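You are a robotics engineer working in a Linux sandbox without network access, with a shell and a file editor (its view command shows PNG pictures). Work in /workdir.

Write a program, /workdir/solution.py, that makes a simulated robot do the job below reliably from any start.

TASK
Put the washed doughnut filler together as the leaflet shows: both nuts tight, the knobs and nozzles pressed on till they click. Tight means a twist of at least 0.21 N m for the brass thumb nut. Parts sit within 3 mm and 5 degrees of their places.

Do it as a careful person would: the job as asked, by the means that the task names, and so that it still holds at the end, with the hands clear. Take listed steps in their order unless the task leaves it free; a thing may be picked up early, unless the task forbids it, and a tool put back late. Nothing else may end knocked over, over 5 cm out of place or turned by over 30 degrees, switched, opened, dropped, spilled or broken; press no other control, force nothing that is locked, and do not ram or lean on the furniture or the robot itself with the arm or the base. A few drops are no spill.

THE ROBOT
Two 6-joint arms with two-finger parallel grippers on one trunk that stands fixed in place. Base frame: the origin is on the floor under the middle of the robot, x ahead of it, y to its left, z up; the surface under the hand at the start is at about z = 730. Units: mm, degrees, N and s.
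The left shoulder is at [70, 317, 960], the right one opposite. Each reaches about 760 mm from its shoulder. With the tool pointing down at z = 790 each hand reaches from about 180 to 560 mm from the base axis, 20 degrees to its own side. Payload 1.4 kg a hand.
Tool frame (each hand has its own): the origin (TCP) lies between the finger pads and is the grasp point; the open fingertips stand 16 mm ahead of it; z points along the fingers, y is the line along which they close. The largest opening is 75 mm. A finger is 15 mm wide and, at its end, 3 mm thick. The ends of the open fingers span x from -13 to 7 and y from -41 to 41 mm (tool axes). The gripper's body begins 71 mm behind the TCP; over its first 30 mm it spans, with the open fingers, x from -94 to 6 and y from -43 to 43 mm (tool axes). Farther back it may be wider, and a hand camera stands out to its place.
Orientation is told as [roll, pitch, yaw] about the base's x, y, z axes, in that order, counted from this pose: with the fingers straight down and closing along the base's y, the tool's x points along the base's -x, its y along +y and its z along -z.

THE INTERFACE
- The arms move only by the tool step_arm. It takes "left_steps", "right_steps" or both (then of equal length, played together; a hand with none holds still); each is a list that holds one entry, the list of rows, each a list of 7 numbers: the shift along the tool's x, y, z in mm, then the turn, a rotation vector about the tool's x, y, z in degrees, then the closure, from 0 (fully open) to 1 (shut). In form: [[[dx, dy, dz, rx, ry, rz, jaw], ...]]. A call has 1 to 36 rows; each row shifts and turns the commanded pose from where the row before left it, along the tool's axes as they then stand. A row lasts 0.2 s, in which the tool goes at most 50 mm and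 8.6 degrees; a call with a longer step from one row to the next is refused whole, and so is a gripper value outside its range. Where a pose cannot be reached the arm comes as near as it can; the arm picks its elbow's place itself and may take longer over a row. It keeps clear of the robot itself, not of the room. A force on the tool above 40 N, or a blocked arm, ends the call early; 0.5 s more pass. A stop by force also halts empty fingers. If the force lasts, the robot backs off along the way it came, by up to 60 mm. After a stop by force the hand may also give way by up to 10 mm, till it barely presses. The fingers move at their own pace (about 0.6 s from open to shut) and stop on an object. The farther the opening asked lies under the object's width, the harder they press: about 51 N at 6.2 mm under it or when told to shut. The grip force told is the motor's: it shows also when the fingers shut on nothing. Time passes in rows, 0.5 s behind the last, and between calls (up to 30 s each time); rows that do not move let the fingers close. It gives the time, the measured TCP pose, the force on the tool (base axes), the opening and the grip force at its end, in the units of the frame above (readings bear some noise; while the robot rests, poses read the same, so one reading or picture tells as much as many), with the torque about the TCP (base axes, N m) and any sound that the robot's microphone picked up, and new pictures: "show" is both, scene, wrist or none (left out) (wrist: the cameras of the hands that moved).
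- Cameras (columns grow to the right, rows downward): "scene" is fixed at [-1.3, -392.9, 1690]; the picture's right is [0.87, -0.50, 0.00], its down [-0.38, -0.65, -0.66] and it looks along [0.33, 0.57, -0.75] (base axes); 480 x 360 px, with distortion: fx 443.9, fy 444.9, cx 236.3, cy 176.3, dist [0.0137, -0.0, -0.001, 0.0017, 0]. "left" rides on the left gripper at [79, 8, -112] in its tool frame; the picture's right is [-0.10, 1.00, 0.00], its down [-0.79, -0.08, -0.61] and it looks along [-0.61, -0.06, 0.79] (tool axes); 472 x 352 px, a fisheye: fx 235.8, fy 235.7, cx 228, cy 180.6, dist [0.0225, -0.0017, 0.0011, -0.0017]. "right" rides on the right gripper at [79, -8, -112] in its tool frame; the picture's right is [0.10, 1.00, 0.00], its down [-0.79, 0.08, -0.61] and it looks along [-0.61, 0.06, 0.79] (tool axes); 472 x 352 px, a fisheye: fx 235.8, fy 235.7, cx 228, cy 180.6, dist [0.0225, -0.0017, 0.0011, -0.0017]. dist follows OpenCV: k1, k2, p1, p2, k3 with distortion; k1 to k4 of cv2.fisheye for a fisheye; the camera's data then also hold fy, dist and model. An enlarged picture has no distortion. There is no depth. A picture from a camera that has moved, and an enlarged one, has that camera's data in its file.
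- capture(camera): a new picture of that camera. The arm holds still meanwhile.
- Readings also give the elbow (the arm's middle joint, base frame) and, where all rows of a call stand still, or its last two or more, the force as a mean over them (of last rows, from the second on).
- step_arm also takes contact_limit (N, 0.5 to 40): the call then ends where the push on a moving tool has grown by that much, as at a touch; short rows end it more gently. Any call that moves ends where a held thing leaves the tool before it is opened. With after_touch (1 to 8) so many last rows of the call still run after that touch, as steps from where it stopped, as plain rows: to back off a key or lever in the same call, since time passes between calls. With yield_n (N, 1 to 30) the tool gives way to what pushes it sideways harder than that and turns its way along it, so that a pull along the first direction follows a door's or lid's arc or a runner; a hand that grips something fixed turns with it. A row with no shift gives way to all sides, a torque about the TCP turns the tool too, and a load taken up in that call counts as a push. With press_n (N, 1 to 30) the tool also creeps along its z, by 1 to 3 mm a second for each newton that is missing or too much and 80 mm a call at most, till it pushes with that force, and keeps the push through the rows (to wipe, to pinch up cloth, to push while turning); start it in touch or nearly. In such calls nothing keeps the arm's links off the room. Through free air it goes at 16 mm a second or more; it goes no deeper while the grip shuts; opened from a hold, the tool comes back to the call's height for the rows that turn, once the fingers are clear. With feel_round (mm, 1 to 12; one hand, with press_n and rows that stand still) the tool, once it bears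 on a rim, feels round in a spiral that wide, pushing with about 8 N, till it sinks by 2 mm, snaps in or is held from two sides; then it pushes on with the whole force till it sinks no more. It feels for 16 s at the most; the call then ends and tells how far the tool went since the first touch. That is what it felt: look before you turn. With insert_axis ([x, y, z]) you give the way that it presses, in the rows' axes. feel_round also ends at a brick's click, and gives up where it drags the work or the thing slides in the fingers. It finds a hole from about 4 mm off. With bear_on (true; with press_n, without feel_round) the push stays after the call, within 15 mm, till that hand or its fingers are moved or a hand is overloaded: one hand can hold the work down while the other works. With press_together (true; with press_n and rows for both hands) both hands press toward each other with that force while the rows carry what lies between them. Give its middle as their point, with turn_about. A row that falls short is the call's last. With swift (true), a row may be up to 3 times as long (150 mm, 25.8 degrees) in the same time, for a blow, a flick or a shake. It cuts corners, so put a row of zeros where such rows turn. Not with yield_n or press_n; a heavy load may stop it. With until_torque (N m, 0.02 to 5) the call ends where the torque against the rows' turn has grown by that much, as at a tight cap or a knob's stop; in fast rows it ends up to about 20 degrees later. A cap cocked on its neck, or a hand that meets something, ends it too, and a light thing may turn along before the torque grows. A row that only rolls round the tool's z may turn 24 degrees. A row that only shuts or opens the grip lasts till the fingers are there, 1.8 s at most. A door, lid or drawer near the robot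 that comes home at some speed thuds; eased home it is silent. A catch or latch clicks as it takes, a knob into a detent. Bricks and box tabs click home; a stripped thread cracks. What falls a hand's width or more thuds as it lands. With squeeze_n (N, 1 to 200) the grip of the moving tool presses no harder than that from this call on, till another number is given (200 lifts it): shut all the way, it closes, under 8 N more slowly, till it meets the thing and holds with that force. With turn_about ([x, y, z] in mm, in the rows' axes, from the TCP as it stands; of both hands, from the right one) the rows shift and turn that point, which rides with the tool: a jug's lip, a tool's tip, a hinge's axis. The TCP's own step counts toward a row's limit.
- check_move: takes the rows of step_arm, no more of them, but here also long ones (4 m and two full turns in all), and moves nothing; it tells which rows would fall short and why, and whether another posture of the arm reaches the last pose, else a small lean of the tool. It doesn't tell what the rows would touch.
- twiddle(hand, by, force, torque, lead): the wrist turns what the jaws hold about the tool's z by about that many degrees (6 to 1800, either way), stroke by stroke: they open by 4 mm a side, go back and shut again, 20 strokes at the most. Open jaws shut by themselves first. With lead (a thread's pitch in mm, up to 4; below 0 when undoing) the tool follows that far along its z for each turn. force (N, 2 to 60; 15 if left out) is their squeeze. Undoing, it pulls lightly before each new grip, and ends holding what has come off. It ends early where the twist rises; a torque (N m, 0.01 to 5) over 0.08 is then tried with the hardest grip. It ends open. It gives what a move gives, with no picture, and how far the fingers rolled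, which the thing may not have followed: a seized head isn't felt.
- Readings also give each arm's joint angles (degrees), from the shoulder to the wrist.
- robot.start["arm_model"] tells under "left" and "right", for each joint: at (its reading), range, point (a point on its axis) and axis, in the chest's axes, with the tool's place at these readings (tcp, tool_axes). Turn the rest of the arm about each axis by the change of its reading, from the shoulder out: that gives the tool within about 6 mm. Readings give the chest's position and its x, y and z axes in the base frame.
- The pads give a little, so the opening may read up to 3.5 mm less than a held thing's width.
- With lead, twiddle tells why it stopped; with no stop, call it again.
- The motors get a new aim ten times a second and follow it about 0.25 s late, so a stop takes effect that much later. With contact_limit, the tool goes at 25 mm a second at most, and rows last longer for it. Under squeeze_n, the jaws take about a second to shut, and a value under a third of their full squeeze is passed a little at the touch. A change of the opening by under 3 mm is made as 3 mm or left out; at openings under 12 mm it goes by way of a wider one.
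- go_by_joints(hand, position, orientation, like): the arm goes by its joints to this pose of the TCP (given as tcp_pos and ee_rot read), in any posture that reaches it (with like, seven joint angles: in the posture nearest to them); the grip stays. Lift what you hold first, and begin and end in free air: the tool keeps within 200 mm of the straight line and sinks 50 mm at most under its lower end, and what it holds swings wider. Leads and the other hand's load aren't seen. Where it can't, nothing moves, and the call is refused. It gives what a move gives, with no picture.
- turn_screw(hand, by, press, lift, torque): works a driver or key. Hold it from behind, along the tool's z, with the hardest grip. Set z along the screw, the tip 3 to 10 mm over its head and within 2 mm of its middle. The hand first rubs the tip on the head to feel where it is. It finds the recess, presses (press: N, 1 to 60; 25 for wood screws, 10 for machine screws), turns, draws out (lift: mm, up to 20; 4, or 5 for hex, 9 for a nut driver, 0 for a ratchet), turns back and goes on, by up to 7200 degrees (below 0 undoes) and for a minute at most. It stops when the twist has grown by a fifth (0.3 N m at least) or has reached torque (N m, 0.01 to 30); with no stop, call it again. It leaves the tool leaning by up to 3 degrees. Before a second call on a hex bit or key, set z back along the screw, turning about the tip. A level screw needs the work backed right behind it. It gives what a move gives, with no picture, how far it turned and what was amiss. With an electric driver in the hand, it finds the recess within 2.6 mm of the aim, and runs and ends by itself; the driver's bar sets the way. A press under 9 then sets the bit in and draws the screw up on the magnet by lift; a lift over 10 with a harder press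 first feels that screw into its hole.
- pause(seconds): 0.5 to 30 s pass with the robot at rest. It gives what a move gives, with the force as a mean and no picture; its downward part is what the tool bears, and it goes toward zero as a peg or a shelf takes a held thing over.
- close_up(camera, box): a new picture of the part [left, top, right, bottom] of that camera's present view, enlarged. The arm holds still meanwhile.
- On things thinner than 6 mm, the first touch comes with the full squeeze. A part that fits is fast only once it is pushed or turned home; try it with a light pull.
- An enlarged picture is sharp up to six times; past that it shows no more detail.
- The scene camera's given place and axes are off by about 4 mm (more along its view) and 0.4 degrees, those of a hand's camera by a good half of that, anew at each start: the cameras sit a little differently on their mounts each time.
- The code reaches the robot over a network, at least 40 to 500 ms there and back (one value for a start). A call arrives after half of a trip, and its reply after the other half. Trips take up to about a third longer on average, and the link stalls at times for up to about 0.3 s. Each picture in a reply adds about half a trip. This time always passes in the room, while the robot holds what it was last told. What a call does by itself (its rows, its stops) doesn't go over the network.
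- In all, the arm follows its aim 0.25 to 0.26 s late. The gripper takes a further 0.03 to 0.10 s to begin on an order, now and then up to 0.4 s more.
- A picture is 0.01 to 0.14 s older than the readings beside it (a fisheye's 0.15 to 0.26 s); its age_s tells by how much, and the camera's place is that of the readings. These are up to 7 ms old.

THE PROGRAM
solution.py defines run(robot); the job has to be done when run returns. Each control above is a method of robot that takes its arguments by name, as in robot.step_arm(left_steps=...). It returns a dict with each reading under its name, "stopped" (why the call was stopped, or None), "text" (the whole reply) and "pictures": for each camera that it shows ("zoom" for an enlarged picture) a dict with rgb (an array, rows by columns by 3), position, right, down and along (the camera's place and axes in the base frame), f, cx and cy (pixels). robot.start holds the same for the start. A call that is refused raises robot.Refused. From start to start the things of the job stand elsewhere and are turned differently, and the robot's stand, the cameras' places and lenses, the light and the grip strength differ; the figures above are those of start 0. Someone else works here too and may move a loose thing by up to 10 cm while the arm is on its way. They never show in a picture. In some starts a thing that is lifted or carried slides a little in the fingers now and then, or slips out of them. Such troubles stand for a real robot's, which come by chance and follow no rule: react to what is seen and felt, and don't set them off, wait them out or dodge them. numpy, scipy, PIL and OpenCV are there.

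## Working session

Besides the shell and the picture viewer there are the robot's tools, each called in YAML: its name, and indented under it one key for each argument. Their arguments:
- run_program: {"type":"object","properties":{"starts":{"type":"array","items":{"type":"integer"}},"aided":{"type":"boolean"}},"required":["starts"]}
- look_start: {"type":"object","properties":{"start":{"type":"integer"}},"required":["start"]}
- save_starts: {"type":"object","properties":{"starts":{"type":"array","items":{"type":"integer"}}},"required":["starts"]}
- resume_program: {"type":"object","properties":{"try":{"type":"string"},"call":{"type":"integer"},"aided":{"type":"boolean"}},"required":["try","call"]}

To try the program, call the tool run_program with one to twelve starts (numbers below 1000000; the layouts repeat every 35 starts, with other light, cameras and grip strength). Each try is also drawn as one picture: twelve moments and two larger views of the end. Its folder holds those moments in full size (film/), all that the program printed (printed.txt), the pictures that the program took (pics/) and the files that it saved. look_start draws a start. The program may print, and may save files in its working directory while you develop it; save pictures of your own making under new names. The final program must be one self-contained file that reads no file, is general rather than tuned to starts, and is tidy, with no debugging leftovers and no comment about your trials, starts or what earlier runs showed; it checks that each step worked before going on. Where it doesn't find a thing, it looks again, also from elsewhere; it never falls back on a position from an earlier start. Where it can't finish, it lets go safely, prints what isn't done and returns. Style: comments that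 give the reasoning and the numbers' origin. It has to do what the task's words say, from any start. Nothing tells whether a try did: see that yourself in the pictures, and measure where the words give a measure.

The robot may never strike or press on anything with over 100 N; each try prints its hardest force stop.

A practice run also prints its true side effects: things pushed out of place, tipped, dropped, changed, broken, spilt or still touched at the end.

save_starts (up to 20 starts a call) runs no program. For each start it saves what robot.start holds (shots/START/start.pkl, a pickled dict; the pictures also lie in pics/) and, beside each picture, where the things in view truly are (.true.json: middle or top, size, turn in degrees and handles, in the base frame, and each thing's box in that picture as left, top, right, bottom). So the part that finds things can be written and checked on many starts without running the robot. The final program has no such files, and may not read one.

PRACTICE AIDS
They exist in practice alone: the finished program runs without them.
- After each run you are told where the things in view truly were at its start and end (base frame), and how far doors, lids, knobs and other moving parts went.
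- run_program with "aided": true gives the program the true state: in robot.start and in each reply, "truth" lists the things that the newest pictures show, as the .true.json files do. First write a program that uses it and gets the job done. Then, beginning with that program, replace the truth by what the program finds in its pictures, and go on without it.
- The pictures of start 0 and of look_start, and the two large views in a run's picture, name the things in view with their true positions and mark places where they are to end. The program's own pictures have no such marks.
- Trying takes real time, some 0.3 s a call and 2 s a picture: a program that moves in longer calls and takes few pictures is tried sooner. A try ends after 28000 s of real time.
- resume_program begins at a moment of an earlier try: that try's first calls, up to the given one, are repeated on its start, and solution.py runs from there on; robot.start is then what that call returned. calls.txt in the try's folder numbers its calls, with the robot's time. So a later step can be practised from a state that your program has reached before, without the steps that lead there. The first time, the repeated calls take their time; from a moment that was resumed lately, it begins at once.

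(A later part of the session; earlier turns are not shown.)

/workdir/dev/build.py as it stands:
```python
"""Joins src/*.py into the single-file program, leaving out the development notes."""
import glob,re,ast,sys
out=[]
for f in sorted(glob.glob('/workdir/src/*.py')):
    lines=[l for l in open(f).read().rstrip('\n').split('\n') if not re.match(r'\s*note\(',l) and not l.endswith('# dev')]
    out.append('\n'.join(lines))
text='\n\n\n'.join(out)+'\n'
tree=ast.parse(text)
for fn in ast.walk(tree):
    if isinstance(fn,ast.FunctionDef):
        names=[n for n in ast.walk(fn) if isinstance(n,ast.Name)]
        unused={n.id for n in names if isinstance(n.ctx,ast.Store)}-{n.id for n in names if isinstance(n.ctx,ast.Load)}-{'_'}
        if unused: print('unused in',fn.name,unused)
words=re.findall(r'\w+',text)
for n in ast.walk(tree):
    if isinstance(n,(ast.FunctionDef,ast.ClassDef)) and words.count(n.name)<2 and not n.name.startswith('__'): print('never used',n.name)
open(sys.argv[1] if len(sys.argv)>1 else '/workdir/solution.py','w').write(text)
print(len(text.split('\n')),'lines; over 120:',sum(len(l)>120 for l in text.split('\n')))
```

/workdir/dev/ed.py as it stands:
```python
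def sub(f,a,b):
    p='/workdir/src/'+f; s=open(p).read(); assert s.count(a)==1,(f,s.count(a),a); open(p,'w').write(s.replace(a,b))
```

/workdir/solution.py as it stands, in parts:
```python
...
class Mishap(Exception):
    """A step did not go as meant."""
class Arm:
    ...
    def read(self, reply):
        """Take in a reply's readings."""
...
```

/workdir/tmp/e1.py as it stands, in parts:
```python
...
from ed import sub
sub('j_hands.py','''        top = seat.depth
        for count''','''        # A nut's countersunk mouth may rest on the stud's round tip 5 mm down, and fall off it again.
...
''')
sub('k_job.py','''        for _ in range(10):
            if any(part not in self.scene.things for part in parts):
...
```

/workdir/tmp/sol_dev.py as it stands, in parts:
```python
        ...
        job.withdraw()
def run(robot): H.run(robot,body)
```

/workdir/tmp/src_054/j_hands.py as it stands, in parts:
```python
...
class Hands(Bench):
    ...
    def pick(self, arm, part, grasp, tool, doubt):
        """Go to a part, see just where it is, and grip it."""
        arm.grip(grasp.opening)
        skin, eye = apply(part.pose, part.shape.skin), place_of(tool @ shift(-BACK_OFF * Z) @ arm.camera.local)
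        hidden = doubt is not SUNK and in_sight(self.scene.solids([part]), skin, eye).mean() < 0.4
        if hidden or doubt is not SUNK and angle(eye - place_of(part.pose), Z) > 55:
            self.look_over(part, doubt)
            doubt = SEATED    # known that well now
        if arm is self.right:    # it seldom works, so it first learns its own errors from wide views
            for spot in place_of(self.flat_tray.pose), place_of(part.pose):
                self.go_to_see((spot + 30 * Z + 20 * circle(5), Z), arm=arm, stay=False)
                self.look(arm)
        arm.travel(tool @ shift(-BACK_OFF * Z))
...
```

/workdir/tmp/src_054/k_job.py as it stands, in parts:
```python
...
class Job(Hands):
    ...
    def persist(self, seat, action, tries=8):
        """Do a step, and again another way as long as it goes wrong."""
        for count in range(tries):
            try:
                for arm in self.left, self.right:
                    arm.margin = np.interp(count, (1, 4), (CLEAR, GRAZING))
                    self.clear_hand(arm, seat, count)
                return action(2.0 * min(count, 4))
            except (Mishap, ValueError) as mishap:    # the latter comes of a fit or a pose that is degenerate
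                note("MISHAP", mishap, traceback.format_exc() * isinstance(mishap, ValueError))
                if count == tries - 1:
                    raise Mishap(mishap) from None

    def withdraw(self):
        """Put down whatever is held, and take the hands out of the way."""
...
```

View /workdir/tmp/s.png

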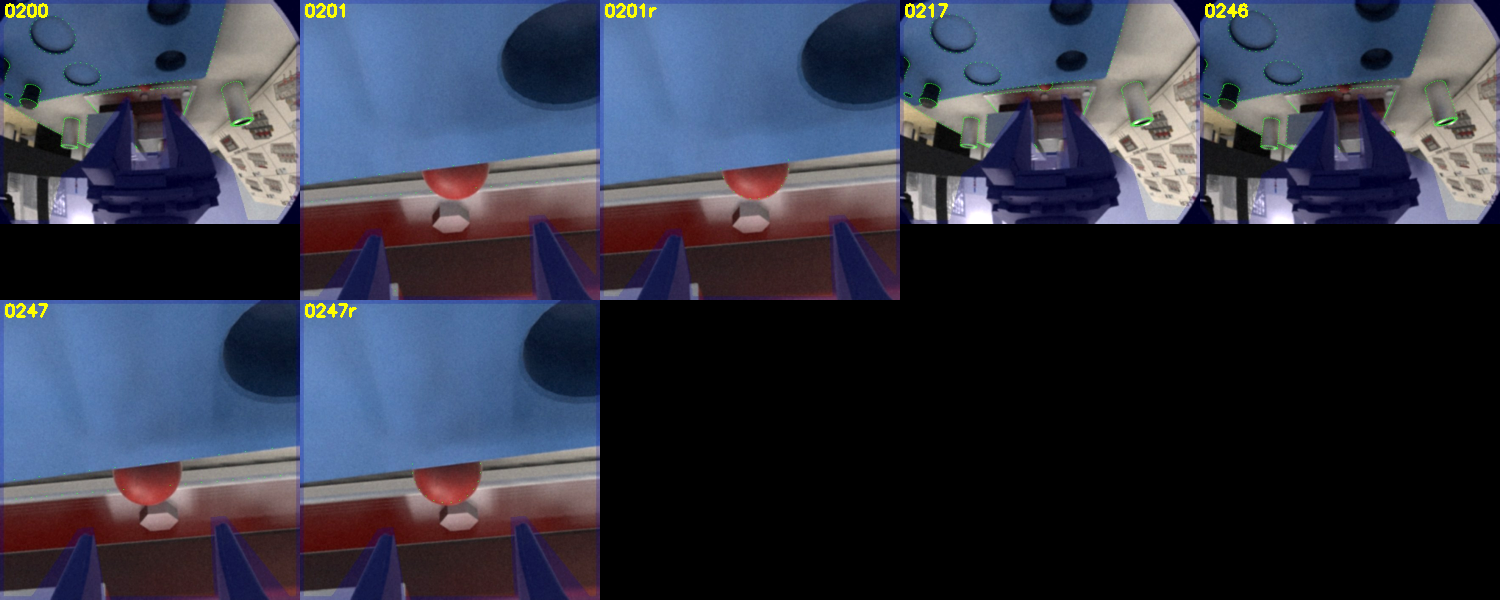

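```bash
cd /workdir; W=150 ./lg 54 357 360 500 | grep -v -e refit -e inhand -e slide -e tap | head -50; echo; W=150 ./lg 54 371 310 400 | grep -v -e refit | head -30
```

```text
369 placed [0.65 0.79 0.25] 0.56
369 STEP 8 put on a nut
369 room []
369 room []
369 push tips inf 180 []
369 push piston 3.95 80 [[0.5 0.87 0. ] 62]
374 pick piston(293,157,790|z -0.01,-0.01,1.00) (289,153,820|z 0.30,0.31,-0.90) [-0.81 -1.31 -0.16 0.6 -0.38 0.07] 20
378 gripped 25.70 27
379 push piston 3.66 80 [[0.5 0.87 0. ] 0]
382 again 0.41 0.42 229.00
382 again 0.41 0.42 229.00
382 again 0.41 0.40 229.00
382 again 0.41 0.42 228.00
382 again 0.41 0.41 229.00
382 again 0.41 0.42 229.00
382 again 0.41 0.42 229.00
382 again 0.41 0.40 228.00
382 again 0.41 0.42 229.00
382 again 0.41 0.42 229.00
382 again 0.41 0.42 228.00
382 again 0.41 0.42 228.00
382 again 0.41 0.41 229.00
382 again 0.41 0.42 229.00
382 again 0.41 0.42 229.00
382 again 0.41 0.42 229.00
388 scan 72 6 0.15 0.08
403 inspect nut [0.53 0.53 0.54 0.54 0.54] (581,261,738|z 0,-0.01,1.00)
405 ends nut(581,261,737|z 0,-0.01,1.00) 0 0.13
405 push piston 6.91 30 [[0.71 0.71 0. ] 0]
413 push piston 3.15 30 [[ 0.5 -0.87 0. ] 0]
435 plan left False 3.28 nut(602,261,737|z 0,-0.01,1.00) (1,0,14|z -0.17,0,-0.98) (425,116,880|z 0,0,1.00)
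441 pick nut(600,260,736|z -0.01,-0.01,1.00) (600,260,750|z 0.05,-0.16,-0.99) [-1.81 -1.62 -0.43 -0.08 -0.12 -0.09] -2.42
441 MISHAP the nut lies otherwise than it seemed
441 room []
441 room []
441 push tips inf 180 []
441 push piston 2.63 30 [[0. 1. 0.] 24]
446 pick piston(537,392,795|z 0,0,1.00) (533,395,826|z 0.13,-0.12,-0.98) [ 0.25 0.17 -0.3 0.08 0.21 0.07] 14.13
449 gripped 26.10 27
450 push piston 2.19 30 [[0.5 0.87 0. ] 0]
475 plan left False 4.77 nut(613,279,738|z -0.01,-0.01,1.00) (-3,0,11|z 0.34,0,-0.94) (425,116,880|z 0,0,1.00)
480 pick nut(614,279,738|z -0.01,-0.02,1.00) (611,281,749|z 0.30,-0.16,-0.94) [ 0.27 0.56 -0.06 0.19 0.01 0.09] 2.96
483 gripped 26.90 28
499 placed [ 0.01 0.42 -0. ] 0.86
500 Traceback (most recent call last):

310 slide 2 [-0.19 -0.56 1.15] 0.21 [-0.30 0.20 4.60]
311 slide 2 [-0.3 -0.71 1.18] 0.15 [0.40 0.40 4.50]
312 slide 3 [-0.3 -0.91 0.99] 0.15 [-1.10 0.10 4.10]
315 plan left False 3.14 nut(600,191,737|z 0,0,1.00) (3,0,13|z -0.34,0,-0.94) (430,377,880|z 0,0,1.00)
319 pick nut(599,191,737|z 0,0,1.00) (598,188,750|z 0.17,0.30,-0.94) [-0.23 -0.35 -0.1 0.02 0.03 0.01] 2.77
324 gripped 27.50 28
326 call step_arm {} STOP stopped in row 5 (left hand): the held thing left the tool; the commanded pose is now the measured one F=[-0, 0, -0.4] T=[0.
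327 MISHAP the nut slipped out of the fingers
327 scan 70 3 0 0
337 inspect nut [0.08 0.08 0.07 0.07 0.11 0.07 0.32 0.24 0.07 0.12 0.32 0.24 0.32] (563,169,738|z 0.30,0.04,0.95)
340 ends nut(563,169,738|z 0.30,0.03,0.95) 0 0.49
343 plan left True 15.76 nut(564,169,742|z -0.29,-0.02,-0.96) (9,0,-6|z -0.77,0,0.64) (300,350,743|z 0,1.00,0)
351 pick nut(564,167,742|z -0.29,-0.02,-0.96) (559,161,751|z 0.33,0.53,-0.78) [-0.18 -1.83 0.02 0.41 -0.03 -0.12] 2.71
354 gripped 26.70 28
361 inhand [-1.75 0.02 1.59 0.07 -2.44 -0.08] 1.20
368 plan left False 3.53 nut(295,352,743|z -0.01,1.00,0) (-8,0,2|z 0.94,0,-0.34) (430,377,880|z 0,0,1.00)
373 pick nut(294,353,743|z -0.01,1.00,0.01) (294,355,751|z 0,-0.34,-0.94) [-0.5 0.95 -0.26 0.3 -0. -0.1 ] 4.48
379 gripped 27.90 28
385 inhand [ 0.62 -0.01 -1.32 0. 0.54 -0. ] 7.72
388 tap [0. 0. 0.] [ 0.56 -0.06 11.08] [ 0.02 -0.43 0.74] [1.50 1.70 1.80]
389 slide 2 [-0.11 -0.03 0.56] 0.19 [0.70 -1.50 4.30]
390 slide 3 [-0.22 0.17 0.16] 0.19 [-0.60 1.10 3.00]
396 placed [0.01 0.45 1. ] 0.29
397 Traceback (most recent call last):
```

```bash
cd /workdir; python - <<'EOF'
import sys; sys.path.insert(0,'dev')
from ed import sub
sub('j_hands.py',"skin, eye).mean() < 0.4","skin, eye).mean() < 0.55")
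sub('k_job.py','''                if count == tries - 1:
                    raise Mishap(mishap) from None
''','''                if count == tries - 1:
                    raise Mishap(mishap) from None
                print(f"Trying again because {mishap}.")
''')
EOF
grep -n "def skin\|self.skin" -A3 src/b_shape.py | head -20; sed -i 's/-e go_by -e settle/-e go_by -e " again " -e settle/' lg; cp -r src tmp/src_055; cp tmp/sol_dev.py solution.py; sed -i "s/^def run(robot): H.run(robot,body)/H.print=lambda *a,**k: __import__('builtins').print(*a,**k) if k.get('file') or not str(a[0]).startswith('Trying') else None\ndef run(robot): H.run(robot,body)/" solution.py; cp solution.py tmp/sol_dev.py; tail -3 solution.py; python -c "import solution"
```

```text
80:    def skin(self):
81-        """Points well inside the shape, at which a picture should have its colour."""
82-        spots = np.vstack([0.55 * np.eye(3), -0.55 * np.eye(3)])
83-        return np.concatenate([apply(frame, spots * half) for frame, half, _ in self.solids])
        job.withdraw()
H.print=lambda *a,**k: __import__('builtins').print(*a,**k) if k.get('file') or not str(a[0]).startswith('Trying') else None
def run(robot): H.run(robot,body)
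```

run_program:
  starts: [369,370,372,374,376,378,379,380,381,382,383,384]

```text
start 369: the program ran to its end; ended at 1924 s after 950 calls; force stops 0; side effects: none; picture: runs/055_start369/film.png
truly, at the start (base frame, mm): red valve ball middle [331.0, 247.0, 739.0], turned 112.0 degrees; steel barrel middle [411.0, 679.0, 760.0], turned -114.0 degrees; white piston middle [521.0, 582.0, 796.0], turned -91.0 degrees; red valve ball middle [361.0, 329.0, 739.0], turned -23.0 degrees; steel barrel middle [250.0, 563.0, 760.0], turned -97.0 degrees; white piston middle [519.0, 527.0, 796.0], turned -91.0 degrees; red valve ball middle [592.0, 475.0, 739.0], turned -149.0 degrees; steel barrel middle [303.0, 665.0, 760.0], turned 51.0 degrees; white piston middle [518.0, 472.0, 796.0], turned -91.0 degrees; grey clamp plate middle [386.0, -74.0, 760.0], turned 0.0 degrees; red press bar middle [386.0, -142.0, 760.0], turned 0.0 degrees; black knob middle [356.0, 586.0, 763.0], turned -91.0 degrees; white nozzle middle [293.0, 1.0, 750.0], turned -90.0 degrees; black knob middle [354.0, 531.0, 762.0], turned -91.0 degrees; white nozzle middle [294.0, 56.0, 750.0], turned -90.0 degrees; black knob middle [353.0, 476.0, 762.0], turned -91.0 degrees
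truly, at the end (base frame, mm): steel barrel middle [424.0, 220.0, 827.0], turned -176.0 degrees; white piston middle [424.0, 220.0, 861.0], turned -136.0 degrees; steel barrel middle [424.0, 275.0, 827.0], turned -97.0 degrees; white piston middle [425.0, 330.0, 860.0], turned -60.0 degrees; steel barrel middle [425.0, 330.0, 827.0], turned 50.0 degrees; white piston middle [425.0, 275.0, 860.0], turned -16.0 degrees; grey clamp plate middle [424.0, 275.0, 859.0], turned 90.0 degrees; red press bar middle [425.0, 275.0, 902.0], turned -90.0 degrees; black knob middle [425.0, 275.0, 921.0], turned -15.0 degrees; white nozzle middle [353.0, 220.0, 781.0], turned -90.0 degrees; black knob middle [425.0, 330.0, 921.0], turned -15.0 degrees; white nozzle middle [353.0, 330.0, 780.0], turned -90.0 degrees; black knob middle [424.0, 220.0, 921.0], turned -15.0 degrees; white nozzle middle [353.0, 275.0, 780.0], turned -90.0 degrees; brass thumb nut middle [425.0, 377.0, 873.0], turned 137.0 degrees; brass thumb nut middle [425.0, 173.0, 873.0], turned -112.0 degrees
all done

start 370: the program ran to its end; ended at 1718 s after 952 calls; force stops 0; side effects: none; picture: runs/055_start370/film.png
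truly, at the start (base frame, mm): red valve ball middle [549.0, 634.0, 739.0], turned -69.0 degrees; steel barrel middle [460.0, 625.0, 760.0], turned -47.0 degrees; white piston middle [556.0, 559.0, 796.0], turned -95.0 degrees; red valve ball middle [494.0, 412.0, 742.0], turned 144.0 degrees; steel barrel middle [297.0, 647.0, 760.0], turned 103.0 degrees; white piston middle [551.0, 504.0, 796.0], turned -95.0 degrees; red valve ball middle [629.0, 620.0, 739.0], turned 162.0 degrees; steel barrel middle [356.0, 162.0, 760.0], turned -66.0 degrees; white piston middle [547.0, 450.0, 796.0], turned -95.0 degrees; grey clamp plate middle [430.0, -72.0, 760.0], turned -4.0 degrees; red press bar middle [425.0, -139.0, 760.0], turned -4.0 degrees; black knob middle [391.0, 573.0, 763.0], turned -95.0 degrees; white nozzle middle [341.0, 8.0, 750.0], turned -94.0 degrees; black knob middle [387.0, 518.0, 762.0], turned -95.0 degrees; white nozzle middle [344.0, 63.0, 750.0], turned -94.0 degrees; black knob middle [382.0, 463.0, 762.0], turned -95.0 degrees
truly, at the end (base frame, mm): steel barrel middle [474.0, 220.0, 827.0], turned -92.0 degrees; white piston middle [474.0, 275.0, 860.0], turned -162.0 degrees; steel barrel middle [474.0, 330.0, 827.0], turned -32.0 degrees; white piston middle [474.0, 220.0, 861.0], turned -135.0 degrees; steel barrel middle [474.0, 275.0, 827.0], turned 39.0 degrees; white piston middle [474.0, 330.0, 860.0], turned -90.0 degrees; grey clamp plate middle [474.0, 275.0, 859.0], turned -90.0 degrees; red press bar middle [475.0, 275.0, 902.0], turned -90.0 degrees; black knob middle [474.0, 220.0, 921.0], turned -60.0 degrees; white nozzle middle [403.0, 220.0, 780.0], turned -89.0 degrees; black knob middle [474.0, 330.0,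 921.0], turned -30.0 degrees; white nozzle middle [403.0, 330.0, 780.0], turned -90.0 degrees; black knob middle [474.0, 275.0, 921.0], turned -30.0 degrees; white nozzle middle [403.0, 275.0, 780.0], turned -90.0 degrees; brass thumb nut middle [475.0, 377.0, 873.0], turned 153.0 degrees; brass thumb nut middle [475.0, 173.0, 873.0], turned -175.0 degrees
all done

start 372: the program ran to its end; ended at 1680 s after 908 calls; force stops 0; side effects: none; picture: runs/055_start372/film.png
truly, at the start (base frame, mm): red valve ball middle [231.0, 360.0, 739.0], turned -113.0 degrees; steel barrel middle [597.0, 462.0, 760.0], turned 162.0 degrees; white piston middle [520.0, 585.0, 796.0], turned -90.0 degrees; red valve ball middle [386.0, 631.0, 739.0], turned -96.0 degrees; steel barrel middle [505.0, 428.0, 761.0], turned -64.0 degrees; white piston middle [520.0, 530.0, 796.0], turned -90.0 degrees; red valve ball middle [355.0, 237.0, 739.0], turned -36.0 degrees; steel barrel middle [329.0, 319.0, 760.0], turned 89.0 degrees; white piston middle [520.0, 476.0, 796.0], turned -90.0 degrees; grey clamp plate middle [375.0, -47.0, 760.0], turned 6.0 degrees; red press bar middle [383.0, -115.0, 760.0], turned 6.0 degrees; black knob middle [355.0, 585.0, 763.0], turned -90.0 degrees; white nozzle middle [275.0, 17.0, 750.0], turned -84.0 degrees; black knob middle [355.0, 530.0, 762.0], turned -90.0 degrees; white nozzle middle [269.0, 71.0, 750.0], turned -84.0 degrees; black knob middle [355.0, 475.0, 762.0], turned -90.0 degrees
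truly, at the end (base frame, mm): steel barrel middle [425.0, 330.0, 827.0], turned 134.0 degrees; white piston middle [424.0, 220.0, 861.0], turned -45.0 degrees; steel barrel middle [425.0, 220.0, 827.0], turned 177.0 degrees; steel barrel middle [424.0, 275.0, 827.0], turned 163.0 degrees; white piston middle [424.0, 275.0, 860.0], turned -61.0 degrees; grey clamp plate middle [425.0, 275.0, 859.0], turned 90.0 degrees; red press bar middle [424.0, 275.0, 902.0], turned -91.0 degrees; black knob middle [424.0, 220.0, 921.0], turned -45.0 degrees; white nozzle middle [353.0, 330.0, 780.0], turned -89.0 degrees; black knob middle [424.0, 275.0, 921.0], turned -75.0 degrees; white nozzle middle [353.0, 220.0, 780.0], turned -90.0 degrees; black knob middle [426.0, 330.0, 921.0], turned -1.0 degrees; white nozzle middle [353.0, 275.0, 780.0], turned -89.0 degrees; brass thumb nut middle [425.0, 173.0, 873.0], turned -37.0 degrees; short mould end middle [311.0, -318.0, 775.0], turned 0.0 degrees; copper divider middle [405.0, -310.0, 769.0], turned 0.0 degrees
all done

start 374: the program ran to its end; ended at 1705 s after 980 calls; force stops 0; side effects: none; picture: runs/055_start374/film.png
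truly, at the start (base frame, mm): red valve ball middle [231.0, 543.0, 739.0], turned 51.0 degrees; steel barrel middle [262.0, 680.0, 747.0], turned 6.0 degrees; white piston middle [514.0, 594.0, 796.0], turned -89.0 degrees; red valve ball middle [460.0, 683.0, 739.0], turned 82.0 degrees; steel barrel middle [607.0, 559.0, 760.0], turned -35.0 degrees; white piston middle [515.0, 539.0, 796.0], turned -89.0 degrees; red valve ball middle [324.0, 327.0, 739.0], turned -6.0 degrees; steel barrel middle [502.0, 394.0, 766.0], turned 141.0 degrees; white piston middle [516.0, 484.0, 796.0], turned -89.0 degrees; grey clamp plate middle [389.0, -15.0, 760.0], turned 2.0 degrees; red press bar middle [391.0, -83.0, 760.0], turned 2.0 degrees; black knob middle [349.0, 591.0, 763.0], turned -89.0 degrees; white nozzle middle [293.0, 56.0, 750.0], turned -88.0 degrees; black knob middle [350.0, 536.0, 762.0], turned -89.0 degrees; white nozzle middle [291.0, 111.0, 750.0], turned -88.0 degrees; black knob middle [351.0, 481.0, 762.0], turned -89.0 degrees
truly, at the end (base frame, mm): steel barrel middle [426.0, 220.0, 827.0], turned -135.0 degrees; white piston middle [426.0, 220.0, 861.0], turned -165.0 degrees; steel barrel middle [424.0, 330.0, 827.0], turned -44.0 degrees; white piston middle [424.0, 330.0, 860.0], turned 0.0 degrees; steel barrel middle [424.0, 274.0, 827.0], turned 16.0 degrees; white piston middle [424.0, 275.0, 860.0], turned -105.0 degrees; grey clamp plate middle [425.0, 275.0, 859.0], turned 90.0 degrees; red press bar middle [425.0, 275.0, 902.0], turned -89.0 degrees; black knob middle [426.0, 220.0, 921.0], turned -75.0 degrees; white nozzle middle [353.0, 275.0, 780.0], turned -90.0 degrees; black knob middle [424.0, 330.0, 921.0],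 turned -15.0 degrees; white nozzle middle [353.0, 330.0, 779.0], turned -90.0 degrees; black knob middle [424.0, 275.0, 921.0], turned -75.0 degrees; white nozzle middle [353.0, 220.0, 781.0], turned -91.0 degrees; brass thumb nut middle [425.0, 173.0, 873.0], turned 83.0 degrees; brass thumb nut middle [425.0, 377.0, 873.0], turned -86.0 degrees
all done

start 376: the program ran to its end; ended at 1514 s after 899 calls; force stops 0; side effects: none; picture: runs/055_start376/film.png
truly, at the start (base frame, mm): red valve ball middle [340.0, 400.0, 739.0], turned 67.0 degrees; steel barrel middle [270.0, 641.0, 760.0], turned -8.0 degrees; white piston middle [570.0, 585.0, 796.0], turned -90.0 degrees; red valve ball middle [554.0, 645.0, 739.0], turned 120.0 degrees; steel barrel middle [359.0, 320.0, 760.0], turned -1.0 degrees; white piston middle [570.0, 530.0, 796.0], turned -90.0 degrees; steel barrel middle [354.0, 376.0, 760.0], turned -29.0 degrees; white piston middle [570.0, 475.0, 796.0], turned -90.0 degrees; grey clamp plate middle [450.0, -44.0, 760.0], turned 0.0 degrees; red press bar middle [450.0, -112.0, 760.0], turned 0.0 degrees; black knob middle [405.0, 585.0, 763.0], turned -90.0 degrees; white nozzle middle [357.0, 30.0, 750.0], turned -90.0 degrees; black knob middle [405.0, 530.0, 762.0], turned -90.0 degrees; white nozzle middle [357.0, 85.0, 750.0], turned -90.0 degrees; black knob middle [405.0, 475.0, 762.0], turned -90.0 degrees; white nozzle middle [492.0, 85.0, 750.0], turned -90.0 degrees
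truly, at the end (base frame, mm): steel barrel middle [474.0, 220.0, 827.0], turned 67.0 degrees; white piston middle [474.0, 220.0, 861.0], turned 180.0 degrees; steel barrel middle [474.0, 329.0, 827.0], turned -136.0 degrees; white piston middle [474.0, 329.0, 860.0], turned -150.0 degrees; steel barrel middle [474.0, 274.0, 827.0], turned 75.0 degrees; white piston middle [474.0, 274.0, 861.0], turned 105.0 degrees; grey clamp plate middle [474.0, 275.0, 859.0], turned -90.0 degrees; red press bar middle [474.0, 274.0, 902.0], turned -90.0 degrees; black knob middle [474.0, 329.0, 921.0], turned -45.0 degrees; white nozzle middle [403.0, 330.0, 780.0], turned -90.0 degrees; black knob middle [474.0, 274.0, 921.0], turned -30.0 degrees; white nozzle middle [403.0, 220.0, 780.0], turned -90.0 degrees; black knob middle [474.0, 220.0, 921.0], turned -45.0 degrees; white nozzle middle [403.0, 275.0, 780.0], turned -90.0 degrees; brass thumb nut middle [475.0, 173.0, 873.0], turned 150.0 degrees; brass thumb nut middle [475.0, 377.0, 873.0], turned 73.0 degrees
all done

start 378: the program ran to its end; ended at 1605 s after 961 calls; force stops 0; side effects: none; picture: runs/055_start378/film.png
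truly, at the start (base frame, mm): steel barrel middle [223.0, 626.0, 760.0], turned -11.0 degrees; white piston middle [520.0, 585.0, 796.0], turned -90.0 degrees; red valve ball middle [341.0, 269.0, 739.0], turned -179.0 degrees; steel barrel middle [324.0, 650.0, 760.0], turned 0.0 degrees; white piston middle [520.0, 530.0, 796.0], turned -90.0 degrees; steel barrel middle [591.0, 298.0, 760.0], turned -173.0 degrees; white piston middle [520.0, 475.0, 796.0], turned -90.0 degrees; grey clamp plate middle [475.0, -26.0, 760.0], turned 9.0 degrees; red press bar middle [485.0, -93.0, 760.0], turned 9.0 degrees; black knob middle [355.0, 585.0, 763.0], turned -90.0 degrees; white nozzle middle [371.0, 33.0, 750.0], turned -81.0 degrees; black knob middle [355.0, 530.0, 762.0], turned -90.0 degrees; white nozzle middle [363.0, 88.0, 750.0], turned -81.0 degrees; black knob middle [355.0, 475.0, 762.0], turned -90.0 degrees; white nozzle middle [496.0, 108.0, 750.0], turned -81.0 degrees; brass thumb nut middle [227.0, 48.0, 738.0], turned -93.0 degrees
truly, at the end (base frame, mm): steel barrel middle [425.0, 330.0, 827.0], turned -147.0 degrees; white piston middle [424.0, 220.0, 861.0], turned -91.0 degrees; steel barrel middle [425.0, 275.0, 827.0], turned 0.0 degrees; white piston middle [425.0, 330.0, 860.0], turned -108.0 degrees; steel barrel middle [424.0, 220.0, 827.0], turned -75.0 degrees; white piston middle [425.0, 275.0, 860.0], turned -106.0 degrees; grey clamp plate middle [425.0, 275.0, 859.0], turned -90.0 degrees; red press bar middle [424.0, 274.0, 902.0], turned -91.0 degrees; black knob middle [424.0, 220.0, 921.0], turned -60.0 degrees; white nozzle middle [353.0, 275.0, 780.0], turned -90.0 degrees; black knob middle [425.0, 330.0, 921.0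], turned -30.0 degrees; white nozzle middle [353.0, 220.0, 780.0], turned -90.0 degrees; black knob middle [425.0, 275.0, 921.0], turned -30.0 degrees; white nozzle middle [353.0, 330.0, 780.0], turned -90.0 degrees; brass thumb nut middle [425.0, 377.0, 873.0], turned -165.0 degrees; brass thumb nut middle [425.0, 173.0, 873.0], turned 137.0 degrees
all done

start 379: the program ran to its end; ended at 2026 s after 1025 calls; force stops 0; side effects: none; picture: runs/055_start379/film.png
truly, at the start (base frame, mm): red valve ball middle [442.0, 665.0, 739.0], turned 70.0 degrees; steel barrel middle [536.0, 422.0, 760.0], turned -114.0 degrees; white piston middle [481.0, 592.0, 796.0], turned -91.0 degrees; red valve ball middle [526.0, 354.0, 739.0], turned 139.0 degrees; steel barrel middle [363.0, 652.0, 760.0], turned -60.0 degrees; white piston middle [479.0, 537.0, 796.0], turned -91.0 degrees; red valve ball middle [562.0, 556.0, 739.0], turned -121.0 degrees; steel barrel middle [315.0, 398.0, 760.0], turned -45.0 degrees; white piston middle [478.0, 482.0, 796.0], turned -91.0 degrees; grey clamp plate middle [373.0, -18.0, 760.0], turned -2.0 degrees; red press bar middle [371.0, -85.0, 760.0], turned -2.0 degrees; black knob middle [316.0, 596.0, 763.0], turned -91.0 degrees; white nozzle middle [282.0, 60.0, 750.0], turned -92.0 degrees; black knob middle [314.0, 541.0, 762.0], turned -91.0 degrees; white nozzle middle [284.0, 115.0, 750.0], turned -92.0 degrees; black knob middle [313.0, 486.0, 762.0], turned -91.0 degrees
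truly, at the end (base frame, mm): steel barrel middle [374.0, 220.0, 827.0], turned -40.0 degrees; white piston middle [374.0, 220.0, 861.0], turned -31.0 degrees; steel barrel middle [375.0, 275.0, 827.0], turned -57.0 degrees; white piston middle [374.0, 329.0, 860.0], turned 1.0 degrees; steel barrel middle [375.0, 329.0, 827.0], turned -165.0 degrees; white piston middle [375.0, 275.0, 861.0], turned -120.0 degrees; grey clamp plate middle [375.0, 275.0, 859.0], turned 90.0 degrees; red press bar middle [375.0, 275.0, 902.0], turned -90.0 degrees; black knob middle [375.0, 275.0, 921.0], turned -15.0 degrees; white nozzle middle [303.0, 275.0, 780.0], turned -90.0 degrees; black knob middle [374.0, 329.0, 921.0], turned -75.0 degrees; white nozzle middle [303.0, 330.0, 780.0], turned -90.0 degrees; black knob middle [374.0, 220.0, 921.0], turned -105.0 degrees; white nozzle middle [303.0, 220.0, 780.0], turned -90.0 degrees; brass thumb nut middle [375.0, 377.0, 873.0], turned 69.0 degrees; brass thumb nut middle [375.0, 173.0, 873.0], turned -23.0 degrees
all done

start 380: the program ran to its end; ended at 1808 s after 1033 calls; force stops 0; side effects: none; picture: runs/055_start380/film.png
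truly, at the start (base frame, mm): red valve ball middle [239.0, 333.0, 739.0], turned -99.0 degrees; steel barrel middle [566.0, 418.0, 760.0], turned -66.0 degrees; white piston middle [520.0, 585.0, 796.0], turned -90.0 degrees; red valve ball middle [610.0, 584.0, 739.0], turned -89.0 degrees; steel barrel middle [225.0, 637.0, 760.0], turned 168.0 degrees; white piston middle [520.0, 530.0, 796.0], turned -90.0 degrees; red valve ball middle [326.0, 262.0, 739.0], turned -157.0 degrees; steel barrel middle [588.0, 491.0, 760.0], turned -161.0 degrees; white piston middle [520.0, 475.0, 796.0], turned -90.0 degrees; grey clamp plate middle [361.0, -34.0, 760.0], turned -2.0 degrees; red press bar middle [358.0, -102.0, 760.0], turned -2.0 degrees; black knob middle [355.0, 585.0, 763.0], turned -90.0 degrees; white nozzle middle [271.0, 44.0, 750.0], turned -92.0 degrees; black knob middle [355.0, 530.0, 762.0], turned -90.0 degrees; white nozzle middle [273.0, 99.0, 750.0], turned -92.0 degrees; black knob middle [355.0, 475.0, 762.0], turned -90.0 degrees
truly, at the end (base frame, mm): steel barrel middle [424.0, 275.0, 827.0], turned -8.0 degrees; white piston middle [424.0, 220.0, 861.0], turned 30.0 degrees; steel barrel middle [424.0, 329.0, 827.0], turned 166.0 degrees; white piston middle [424.0, 329.0, 860.0], turned -60.0 degrees; steel barrel middle [424.0, 220.0, 827.0], turned -162.0 degrees; white piston middle [424.0, 275.0, 861.0], turned -105.0 degrees; grey clamp plate middle [424.0, 275.0, 859.0], turned 90.0 degrees; red press bar middle [424.0, 275.0, 902.0], turned -90.0 degrees; black knob middle [424.0, 220.0, 921.0], turned -60.0 degrees; white nozzle middle [353.0, 330.0, 780.0], turned -90.0 degrees; black knob middle [424.0, 329.0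, 921.0], turned -30.0 degrees; white nozzle middle [353.0, 220.0, 780.0], turned -90.0 degrees; black knob middle [424.0, 275.0, 921.0], turned -30.0 degrees; white nozzle middle [353.0, 275.0, 780.0], turned -90.0 degrees; brass thumb nut middle [425.0, 377.0, 873.0], turned -134.0 degrees; brass thumb nut middle [425.0, 173.0, 873.0], turned -67.0 degrees
all done

start 381: the program ran to its end; ended at 1847 s after 1083 calls; force stops 0; side effects: none; picture: runs/055_start381/film.png
truly, at the start (base frame, mm): red valve ball middle [294.0, 667.0, 739.0], turned -40.0 degrees; steel barrel middle [516.0, 428.0, 761.0], turned 160.0 degrees; white piston middle [570.0, 585.0, 796.0], turned -90.0 degrees; red valve ball middle [272.0, 350.0, 739.0], turned 174.0 degrees; steel barrel middle [532.0, 660.0, 760.0], turned 60.0 degrees; white piston middle [570.0, 530.0, 796.0], turned -90.0 degrees; red valve ball middle [652.0, 310.0, 739.0], turned 38.0 degrees; steel barrel middle [646.0, 395.0, 760.0], turned -62.0 degrees; white piston middle [570.0, 475.0, 796.0], turned -90.0 degrees; grey clamp plate middle [484.0, -49.0, 760.0], turned 2.0 degrees; red press bar middle [486.0, -117.0, 760.0], turned 2.0 degrees; black knob middle [405.0, 585.0, 763.0], turned -90.0 degrees; white nozzle middle [387.0, 21.0, 750.0], turned -88.0 degrees; black knob middle [405.0, 530.0, 762.0], turned -90.0 degrees; white nozzle middle [385.0, 76.0, 750.0], turned -88.0 degrees; black knob middle [405.0, 475.0, 762.0], turned -90.0 degrees
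truly, at the end (base frame, mm): steel barrel middle [474.0, 275.0, 827.0], turned 9.0 degrees; white piston middle [475.0, 221.0, 861.0], turned -179.0 degrees; steel barrel middle [474.0, 330.0, 827.0], turned 15.0 degrees; white piston middle [474.0, 330.0, 860.0], turned -149.0 degrees; steel barrel middle [474.0, 220.0, 827.0], turned -88.0 degrees; white piston middle [475.0, 275.0, 861.0], turned -179.0 degrees; grey clamp plate middle [474.0, 276.0, 859.0], turned -90.0 degrees; red press bar middle [475.0, 275.0, 902.0], turned -90.0 degrees; black knob middle [474.0, 330.0, 921.0], turned -30.0 degrees; white nozzle middle [403.0, 275.0, 780.0], turned -89.0 degrees; black knob middle [475.0, 221.0, 921.0], turned -45.0 degrees; white nozzle middle [403.0, 330.0, 780.0], turned -90.0 degrees; black knob middle [475.0, 275.0, 921.0], turned -31.0 degrees; white nozzle middle [403.0, 220.0, 780.0], turned -90.0 degrees; brass thumb nut middle [475.0, 173.0, 873.0], turned -166.0 degrees; brass thumb nut middle [475.0, 377.0, 873.0], turned 70.0 degrees
all done

start 382: the program ran to its end; ended at 1585 s after 900 calls; force stops 0; side effects: none; picture: runs/055_start382/film.png
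truly, at the start (base frame, mm): red valve ball middle [364.0, 375.0, 739.0], turned -56.0 degrees; steel barrel middle [297.0, 324.0, 760.0], turned 150.0 degrees; white piston middle [501.0, 536.0, 796.0], turned -91.0 degrees; red valve ball middle [468.0, 616.0, 739.0], turned 157.0 degrees; steel barrel middle [278.0, 200.0, 760.0], turned -53.0 degrees; white piston middle [500.0, 481.0, 796.0], turned -91.0 degrees; red valve ball middle [220.0, 516.0, 739.0], turned -128.0 degrees; steel barrel middle [341.0, 133.0, 760.0], turned -48.0 degrees; white piston middle [500.0, 426.0, 796.0], turned -91.0 degrees; grey clamp plate middle [476.0, -115.0, 760.0], turned 4.0 degrees; red press bar middle [481.0, -183.0, 760.0], turned 4.0 degrees; black knob middle [336.0, 538.0, 763.0], turned -91.0 degrees; white nozzle middle [378.0, -47.0, 750.0], turned -86.0 degrees; black knob middle [335.0, 483.0, 762.0], turned -91.0 degrees; white nozzle middle [375.0, 8.0, 750.0], turned -86.0 degrees; black knob middle [335.0, 428.0, 762.0], turned -91.0 degrees
truly, at the end (base frame, mm): steel barrel middle [424.0, 225.0, 827.0], turned -133.0 degrees; white piston middle [424.0, 170.0, 861.0], turned -76.0 degrees; steel barrel middle [424.0, 170.0, 827.0], turned 23.0 degrees; white piston middle [424.0, 280.0, 860.0], turned -16.0 degrees; steel barrel middle [424.0, 280.0, 827.0], turned 88.0 degrees; white piston middle [424.0, 225.0, 860.0], turned 15.0 degrees; grey clamp plate middle [424.0, 225.0, 859.0], turned -90.0 degrees; red press bar middle [424.0, 225.0, 902.0], turned -90.0 degrees; black knob middle [424.0, 225.0, 921.0], turned -105.0 degrees; white nozzle middle [353.0, 225.0, 780.0], turned -90.0 degrees; black knob middle [424.0, 280.0, 921.0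], turned -60.0 degrees; white nozzle middle [353.0, 280.0, 780.0], turned -89.0 degrees; black knob middle [424.0, 170.0, 921.0], turned -60.0 degrees; white nozzle middle [353.0, 170.0, 780.0], turned -90.0 degrees; brass thumb nut middle [425.0, 123.0, 873.0], turned 8.0 degrees; brass thumb nut middle [425.0, 327.0, 873.0], turned 110.0 degrees
all done

start 383: the program ran to its end; ended at 1819 s after 995 calls; force stops 0; side effects: none; picture: runs/055_start383/film.png
truly, at the start (base frame, mm): red valve ball middle [239.0, 396.0, 739.0], turned 10.0 degrees; steel barrel middle [588.0, 458.0, 760.0], turned -157.0 degrees; white piston middle [483.0, 526.0, 796.0], turned -82.0 degrees; red valve ball middle [303.0, 614.0, 739.0], turned -173.0 degrees; steel barrel middle [402.0, 605.0, 760.0], turned -146.0 degrees; white piston middle [492.0, 471.0, 796.0], turned -82.0 degrees; red valve ball middle [368.0, 206.0, 739.0], turned 45.0 degrees; steel barrel middle [573.0, 197.0, 760.0], turned -126.0 degrees; white piston middle [500.0, 417.0, 796.0], turned -82.0 degrees; grey clamp plate middle [391.0, -113.0, 760.0], turned -4.0 degrees; red press bar middle [387.0, -181.0, 760.0], turned -4.0 degrees; black knob middle [320.0, 501.0, 763.0], turned -82.0 degrees; white nozzle middle [302.0, -33.0, 750.0], turned -94.0 degrees; black knob middle [328.0, 447.0, 762.0], turned -82.0 degrees; white nozzle middle [306.0, 21.0, 750.0], turned -94.0 degrees; black knob middle [336.0, 393.0, 762.0], turned -82.0 degrees
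truly, at the end (base frame, mm): steel barrel middle [424.0, 280.0, 827.0], turned 114.0 degrees; white piston middle [424.0, 170.0, 861.0], turned -60.0 degrees; steel barrel middle [424.0, 225.0, 827.0], turned -146.0 degrees; white piston middle [424.0, 225.0, 860.0], turned 0.0 degrees; steel barrel middle [424.0, 170.0, 827.0], turned -125.0 degrees; white piston middle [424.0, 280.0, 860.0], turned 29.0 degrees; grey clamp plate middle [424.0, 225.0, 859.0], turned -90.0 degrees; red press bar middle [424.0, 225.0, 902.0], turned -90.0 degrees; black knob middle [424.0, 170.0, 921.0], turned -45.0 degrees; white nozzle middle [353.0, 280.0, 779.0], turned -90.0 degrees; black knob middle [424.0, 280.0, 921.0], turned 0.0 degrees; white nozzle middle [353.0, 170.0, 780.0], turned -90.0 degrees; black knob middle [424.0, 225.0, 921.0], turned -75.0 degrees; white nozzle middle [353.0, 225.0, 780.0], turned -90.0 degrees; brass thumb nut middle [425.0, 327.0, 873.0], turned 33.0 degrees; brass thumb nut middle [425.0, 123.0, 873.0], turned -165.0 degrees
all done

start 384: the program ran to its end; ended at 1643 s after 899 calls; force stops 0; side effects: none; picture: runs/055_start384/film.png
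truly, at the start (base frame, mm): red valve ball middle [287.0, 371.0, 739.0], turned -42.0 degrees; steel barrel middle [470.0, 427.0, 761.0], turned 176.0 degrees; white piston middle [520.0, 585.0, 796.0], turned -90.0 degrees; red valve ball middle [374.0, 642.0, 739.0], turned 166.0 degrees; steel barrel middle [558.0, 424.0, 760.0], turned 78.0 degrees; white piston middle [520.0, 530.0, 796.0], turned -90.0 degrees; red valve ball middle [372.0, 405.0, 739.0], turned 57.0 degrees; steel barrel middle [240.0, 307.0, 760.0], turned -94.0 degrees; white piston middle [520.0, 476.0, 796.0], turned -90.0 degrees; grey clamp plate middle [455.0, -35.0, 760.0], turned 3.0 degrees; red press bar middle [458.0, -103.0, 760.0], turned 3.0 degrees; black knob middle [355.0, 585.0, 763.0], turned -90.0 degrees; white nozzle middle [357.0, 34.0, 750.0], turned -87.0 degrees; black knob middle [355.0, 530.0, 762.0], turned -90.0 degrees; white nozzle middle [355.0, 89.0, 750.0], turned -87.0 degrees; black knob middle [355.0, 475.0, 762.0], turned -90.0 degrees
truly, at the end (base frame, mm): steel barrel middle [424.0, 220.0, 827.0], turned 74.0 degrees; white piston middle [423.0, 220.0, 861.0], turned 180.0 degrees; steel barrel middle [424.0, 330.0, 827.0], turned 31.0 degrees; white piston middle [424.0, 330.0, 860.0], turned 165.0 degrees; steel barrel middle [425.0, 274.0, 827.0], turned -19.0 degrees; white piston middle [425.0, 274.0, 860.0], turned -89.0 degrees; grey clamp plate middle [424.0, 275.0, 859.0], turned -90.0 degrees; red press bar middle [425.0, 275.0, 902.0], turned -90.0 degrees; black knob middle [423.0, 220.0, 921.0], turned -60.0 degrees; white nozzle middle [353.0, 275.0, 780.0], turned -89.0 degrees; black knob middle [424.0, 330.0, 921.0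], turned -61.0 degrees; white nozzle middle [353.0, 330.0, 780.0], turned -90.0 degrees; black knob middle [425.0, 274.0, 921.0], turned -45.0 degrees; white nozzle middle [353.0, 220.0, 780.0], turned -90.0 degrees; brass thumb nut middle [425.0, 377.0, 873.0], turned 58.0 degrees; brass thumb nut middle [425.0, 173.0, 873.0], turned 98.0 degrees
all done
```

```bash
cd /workdir; cp tmp/solution_051.py solution.py; cat > tmp/mis.sh <<'EOF'
for d in runs/$1_start*; do echo -n "${d#*start}: "; grep -e MISHAP -e detour -e 'plan right' $d/dev.log | awk '{$2="";$3="";$4="";print}' | sed -e 's/([^)]*)//g' -e 's/  */ /g' -e 's/MISHAP the //' | cut -c1-70 | tr '\n' '|'; echo " pushes $(grep ' push ' $d/dev.log | grep -vc inf)"; done
EOF
bash tmp/mis.sh 055; tail -8 runs/055_start372/dev.log | cut -c1-150; python tmp/taps.py | grep -e "^nut" -e "055"; for d in runs/055_*; do grep -B1 -e "STEP 1[234]" $d/dev.log | grep -c xx >/dev/null; awk '/ twist /{l=$7" "$9} /STEP 1[34] /{printf "%s | ", l} END{print ""}' $d/dev.log; done
```

```text
369: 569 piston slipped out of the fingers| pushes 0
370: 111 ball lies where it cannot be got at|174 ball lies where it cannot be got at|186 ball lies where it cannot be got at| pushes 1
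372: 168 barrel is not where it was| pushes 0
374: 794 nozzle is not where it was| pushes 0
376:  pushes 0
378: 182 barrel is not where it was| pushes 2
379: 274 nut is not where it was|290 nut is not where it was|323 MISHAP no nut is to be seen|356 MISHAP no nut is to be seen|804 nozzle slipped out of the fingers|963 nozzle lies otherwise than it seemed| pushes 1
380: 185 barrel is not where it was| pushes 5
381: 124 ball lies where it cannot be got at|350 barrel slipped out of the fingers| pushes 7
382: 628 plan right True 10.18 bar | pushes 0
383: 104 ball lies where it cannot be got at|853 nozzle has slid too far in the fingers| pushes 2
384:  pushes 0
 905 1673 207 1866   look l f235 0.45 of 578
 906 1673 207 1867   look l f623 0.27 of 189
 907 1673 208 1868   look s f2436 0.49 of 438
 907 1673 208 1868   refit nozzle(350.5,217.7,781.1|z -1.00,-0.01,-0.00|x -0.00,0.00,1.00) [0.35 0.35 0.35 0.34 0.34 -0.38 -0.35]
 907 1673 208 1868 placed [ 0.52 -0.3   0.99] 0.27
 907 1673 208 1868 CHECKPOINT s23 call 907
 907 1673 208 1868 ALL DONE
 907 1673 208 1868 travel 0 529.92 529.92
nut 114 last tap [-2.3 -1.3  0.8  3.5  4. ] slide [-12.3  -3.4  -0.2   1.2   1.8] missed 30 [2.6 2.8 5.5 6.9 7.5]
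[6.4 0.2] (-0.22, 1.16, '055_start374')
[ 2.6  2.7  2.8 -2. ] (-3.49, -3.83, '055_start378')
[ 5.5  5.6  5.4  5.5  5.8 -0.3] (-0.58, 1.13, '055_start384')
[1.8] (1.81, -0.25, '055_start384')
0.42 0.43 | 0.69 0.70 | 
0.77 0.79 | 0.66 0.68 | 
0.47 0.46 | 0.46 0.46 | 
0.40 0.39 | 0.68 0.62 | 
0.41 0.46 | 0.38 0.37 | 
0.43 0.38 | 0.68 0.72 | 
0.43 0.52 | 0.73 0.68 | 
0.37 0.36 | 0.67 0.63 | 
0.40 0.41 | 0.61 0.59 | 
0.68 0.75 | 0.61 0.62 | 
0.61 0.67 | 0.38 0.39 | 
0.58 0.67 | 0.37 0.43 | 
```

View /workdir/runs/055_start372/film.png

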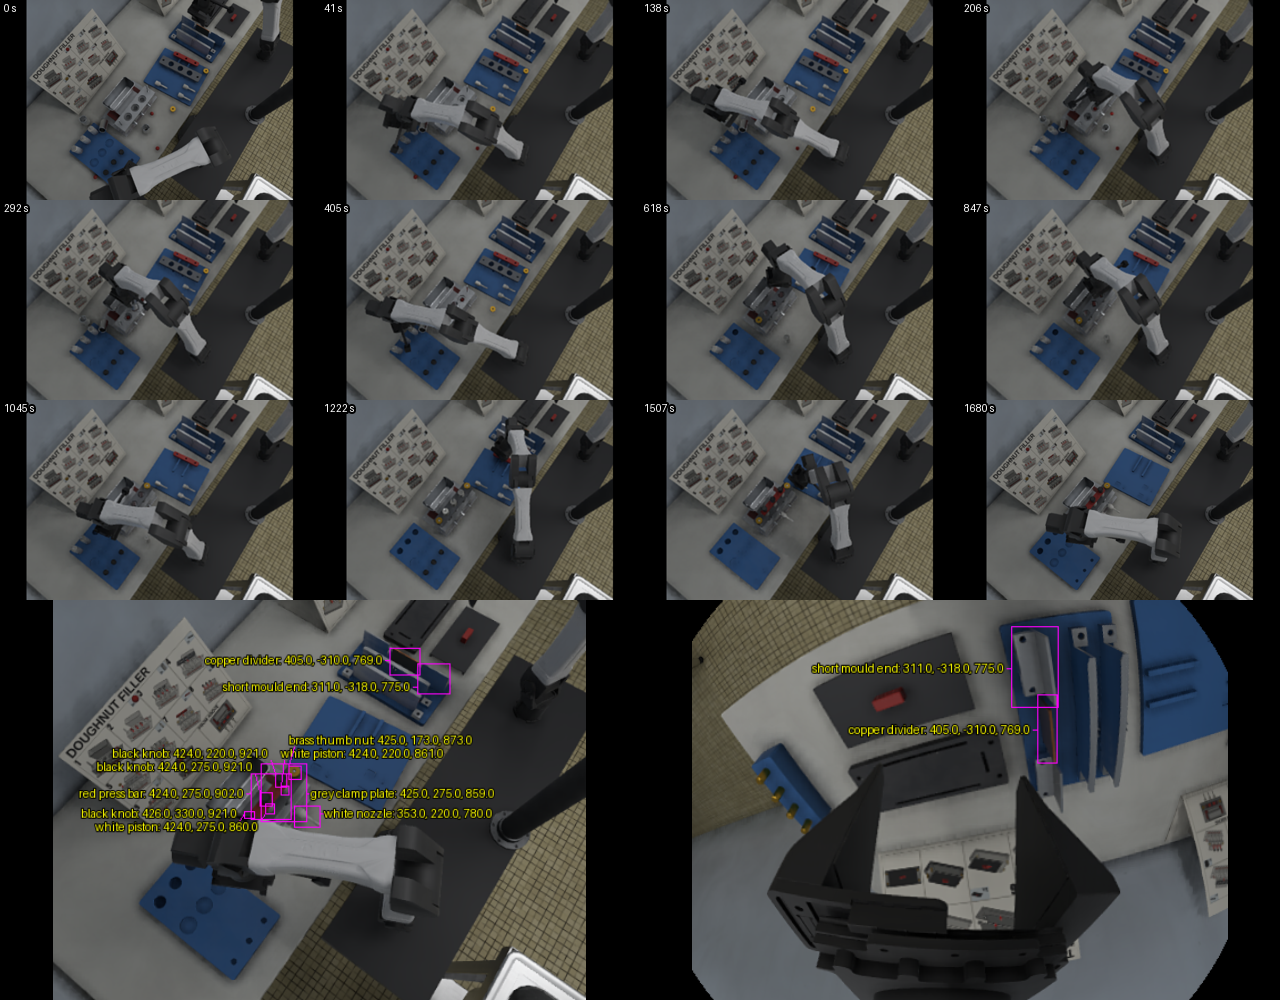

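```bash
cd /workdir && diff -rq src tmp/src_055; python dev/build.py && cp solution.py tmp/solution_056.py && wc -l solution.py && awk 'length>120' solution.py | wc -l && python -m pyflakes solution.py; python -c "import ast;ast.parse(open('solution.py').read());print('ok')"; grep -n -i -E "truth|debug|trial|start [0-9]|open\(|pickle|imwrite|TODO|run 0" solution.py
```

```text
2437 lines; over 120: 0
2436 solution.py
0
ok
python3.13: No module named pyflakes
```

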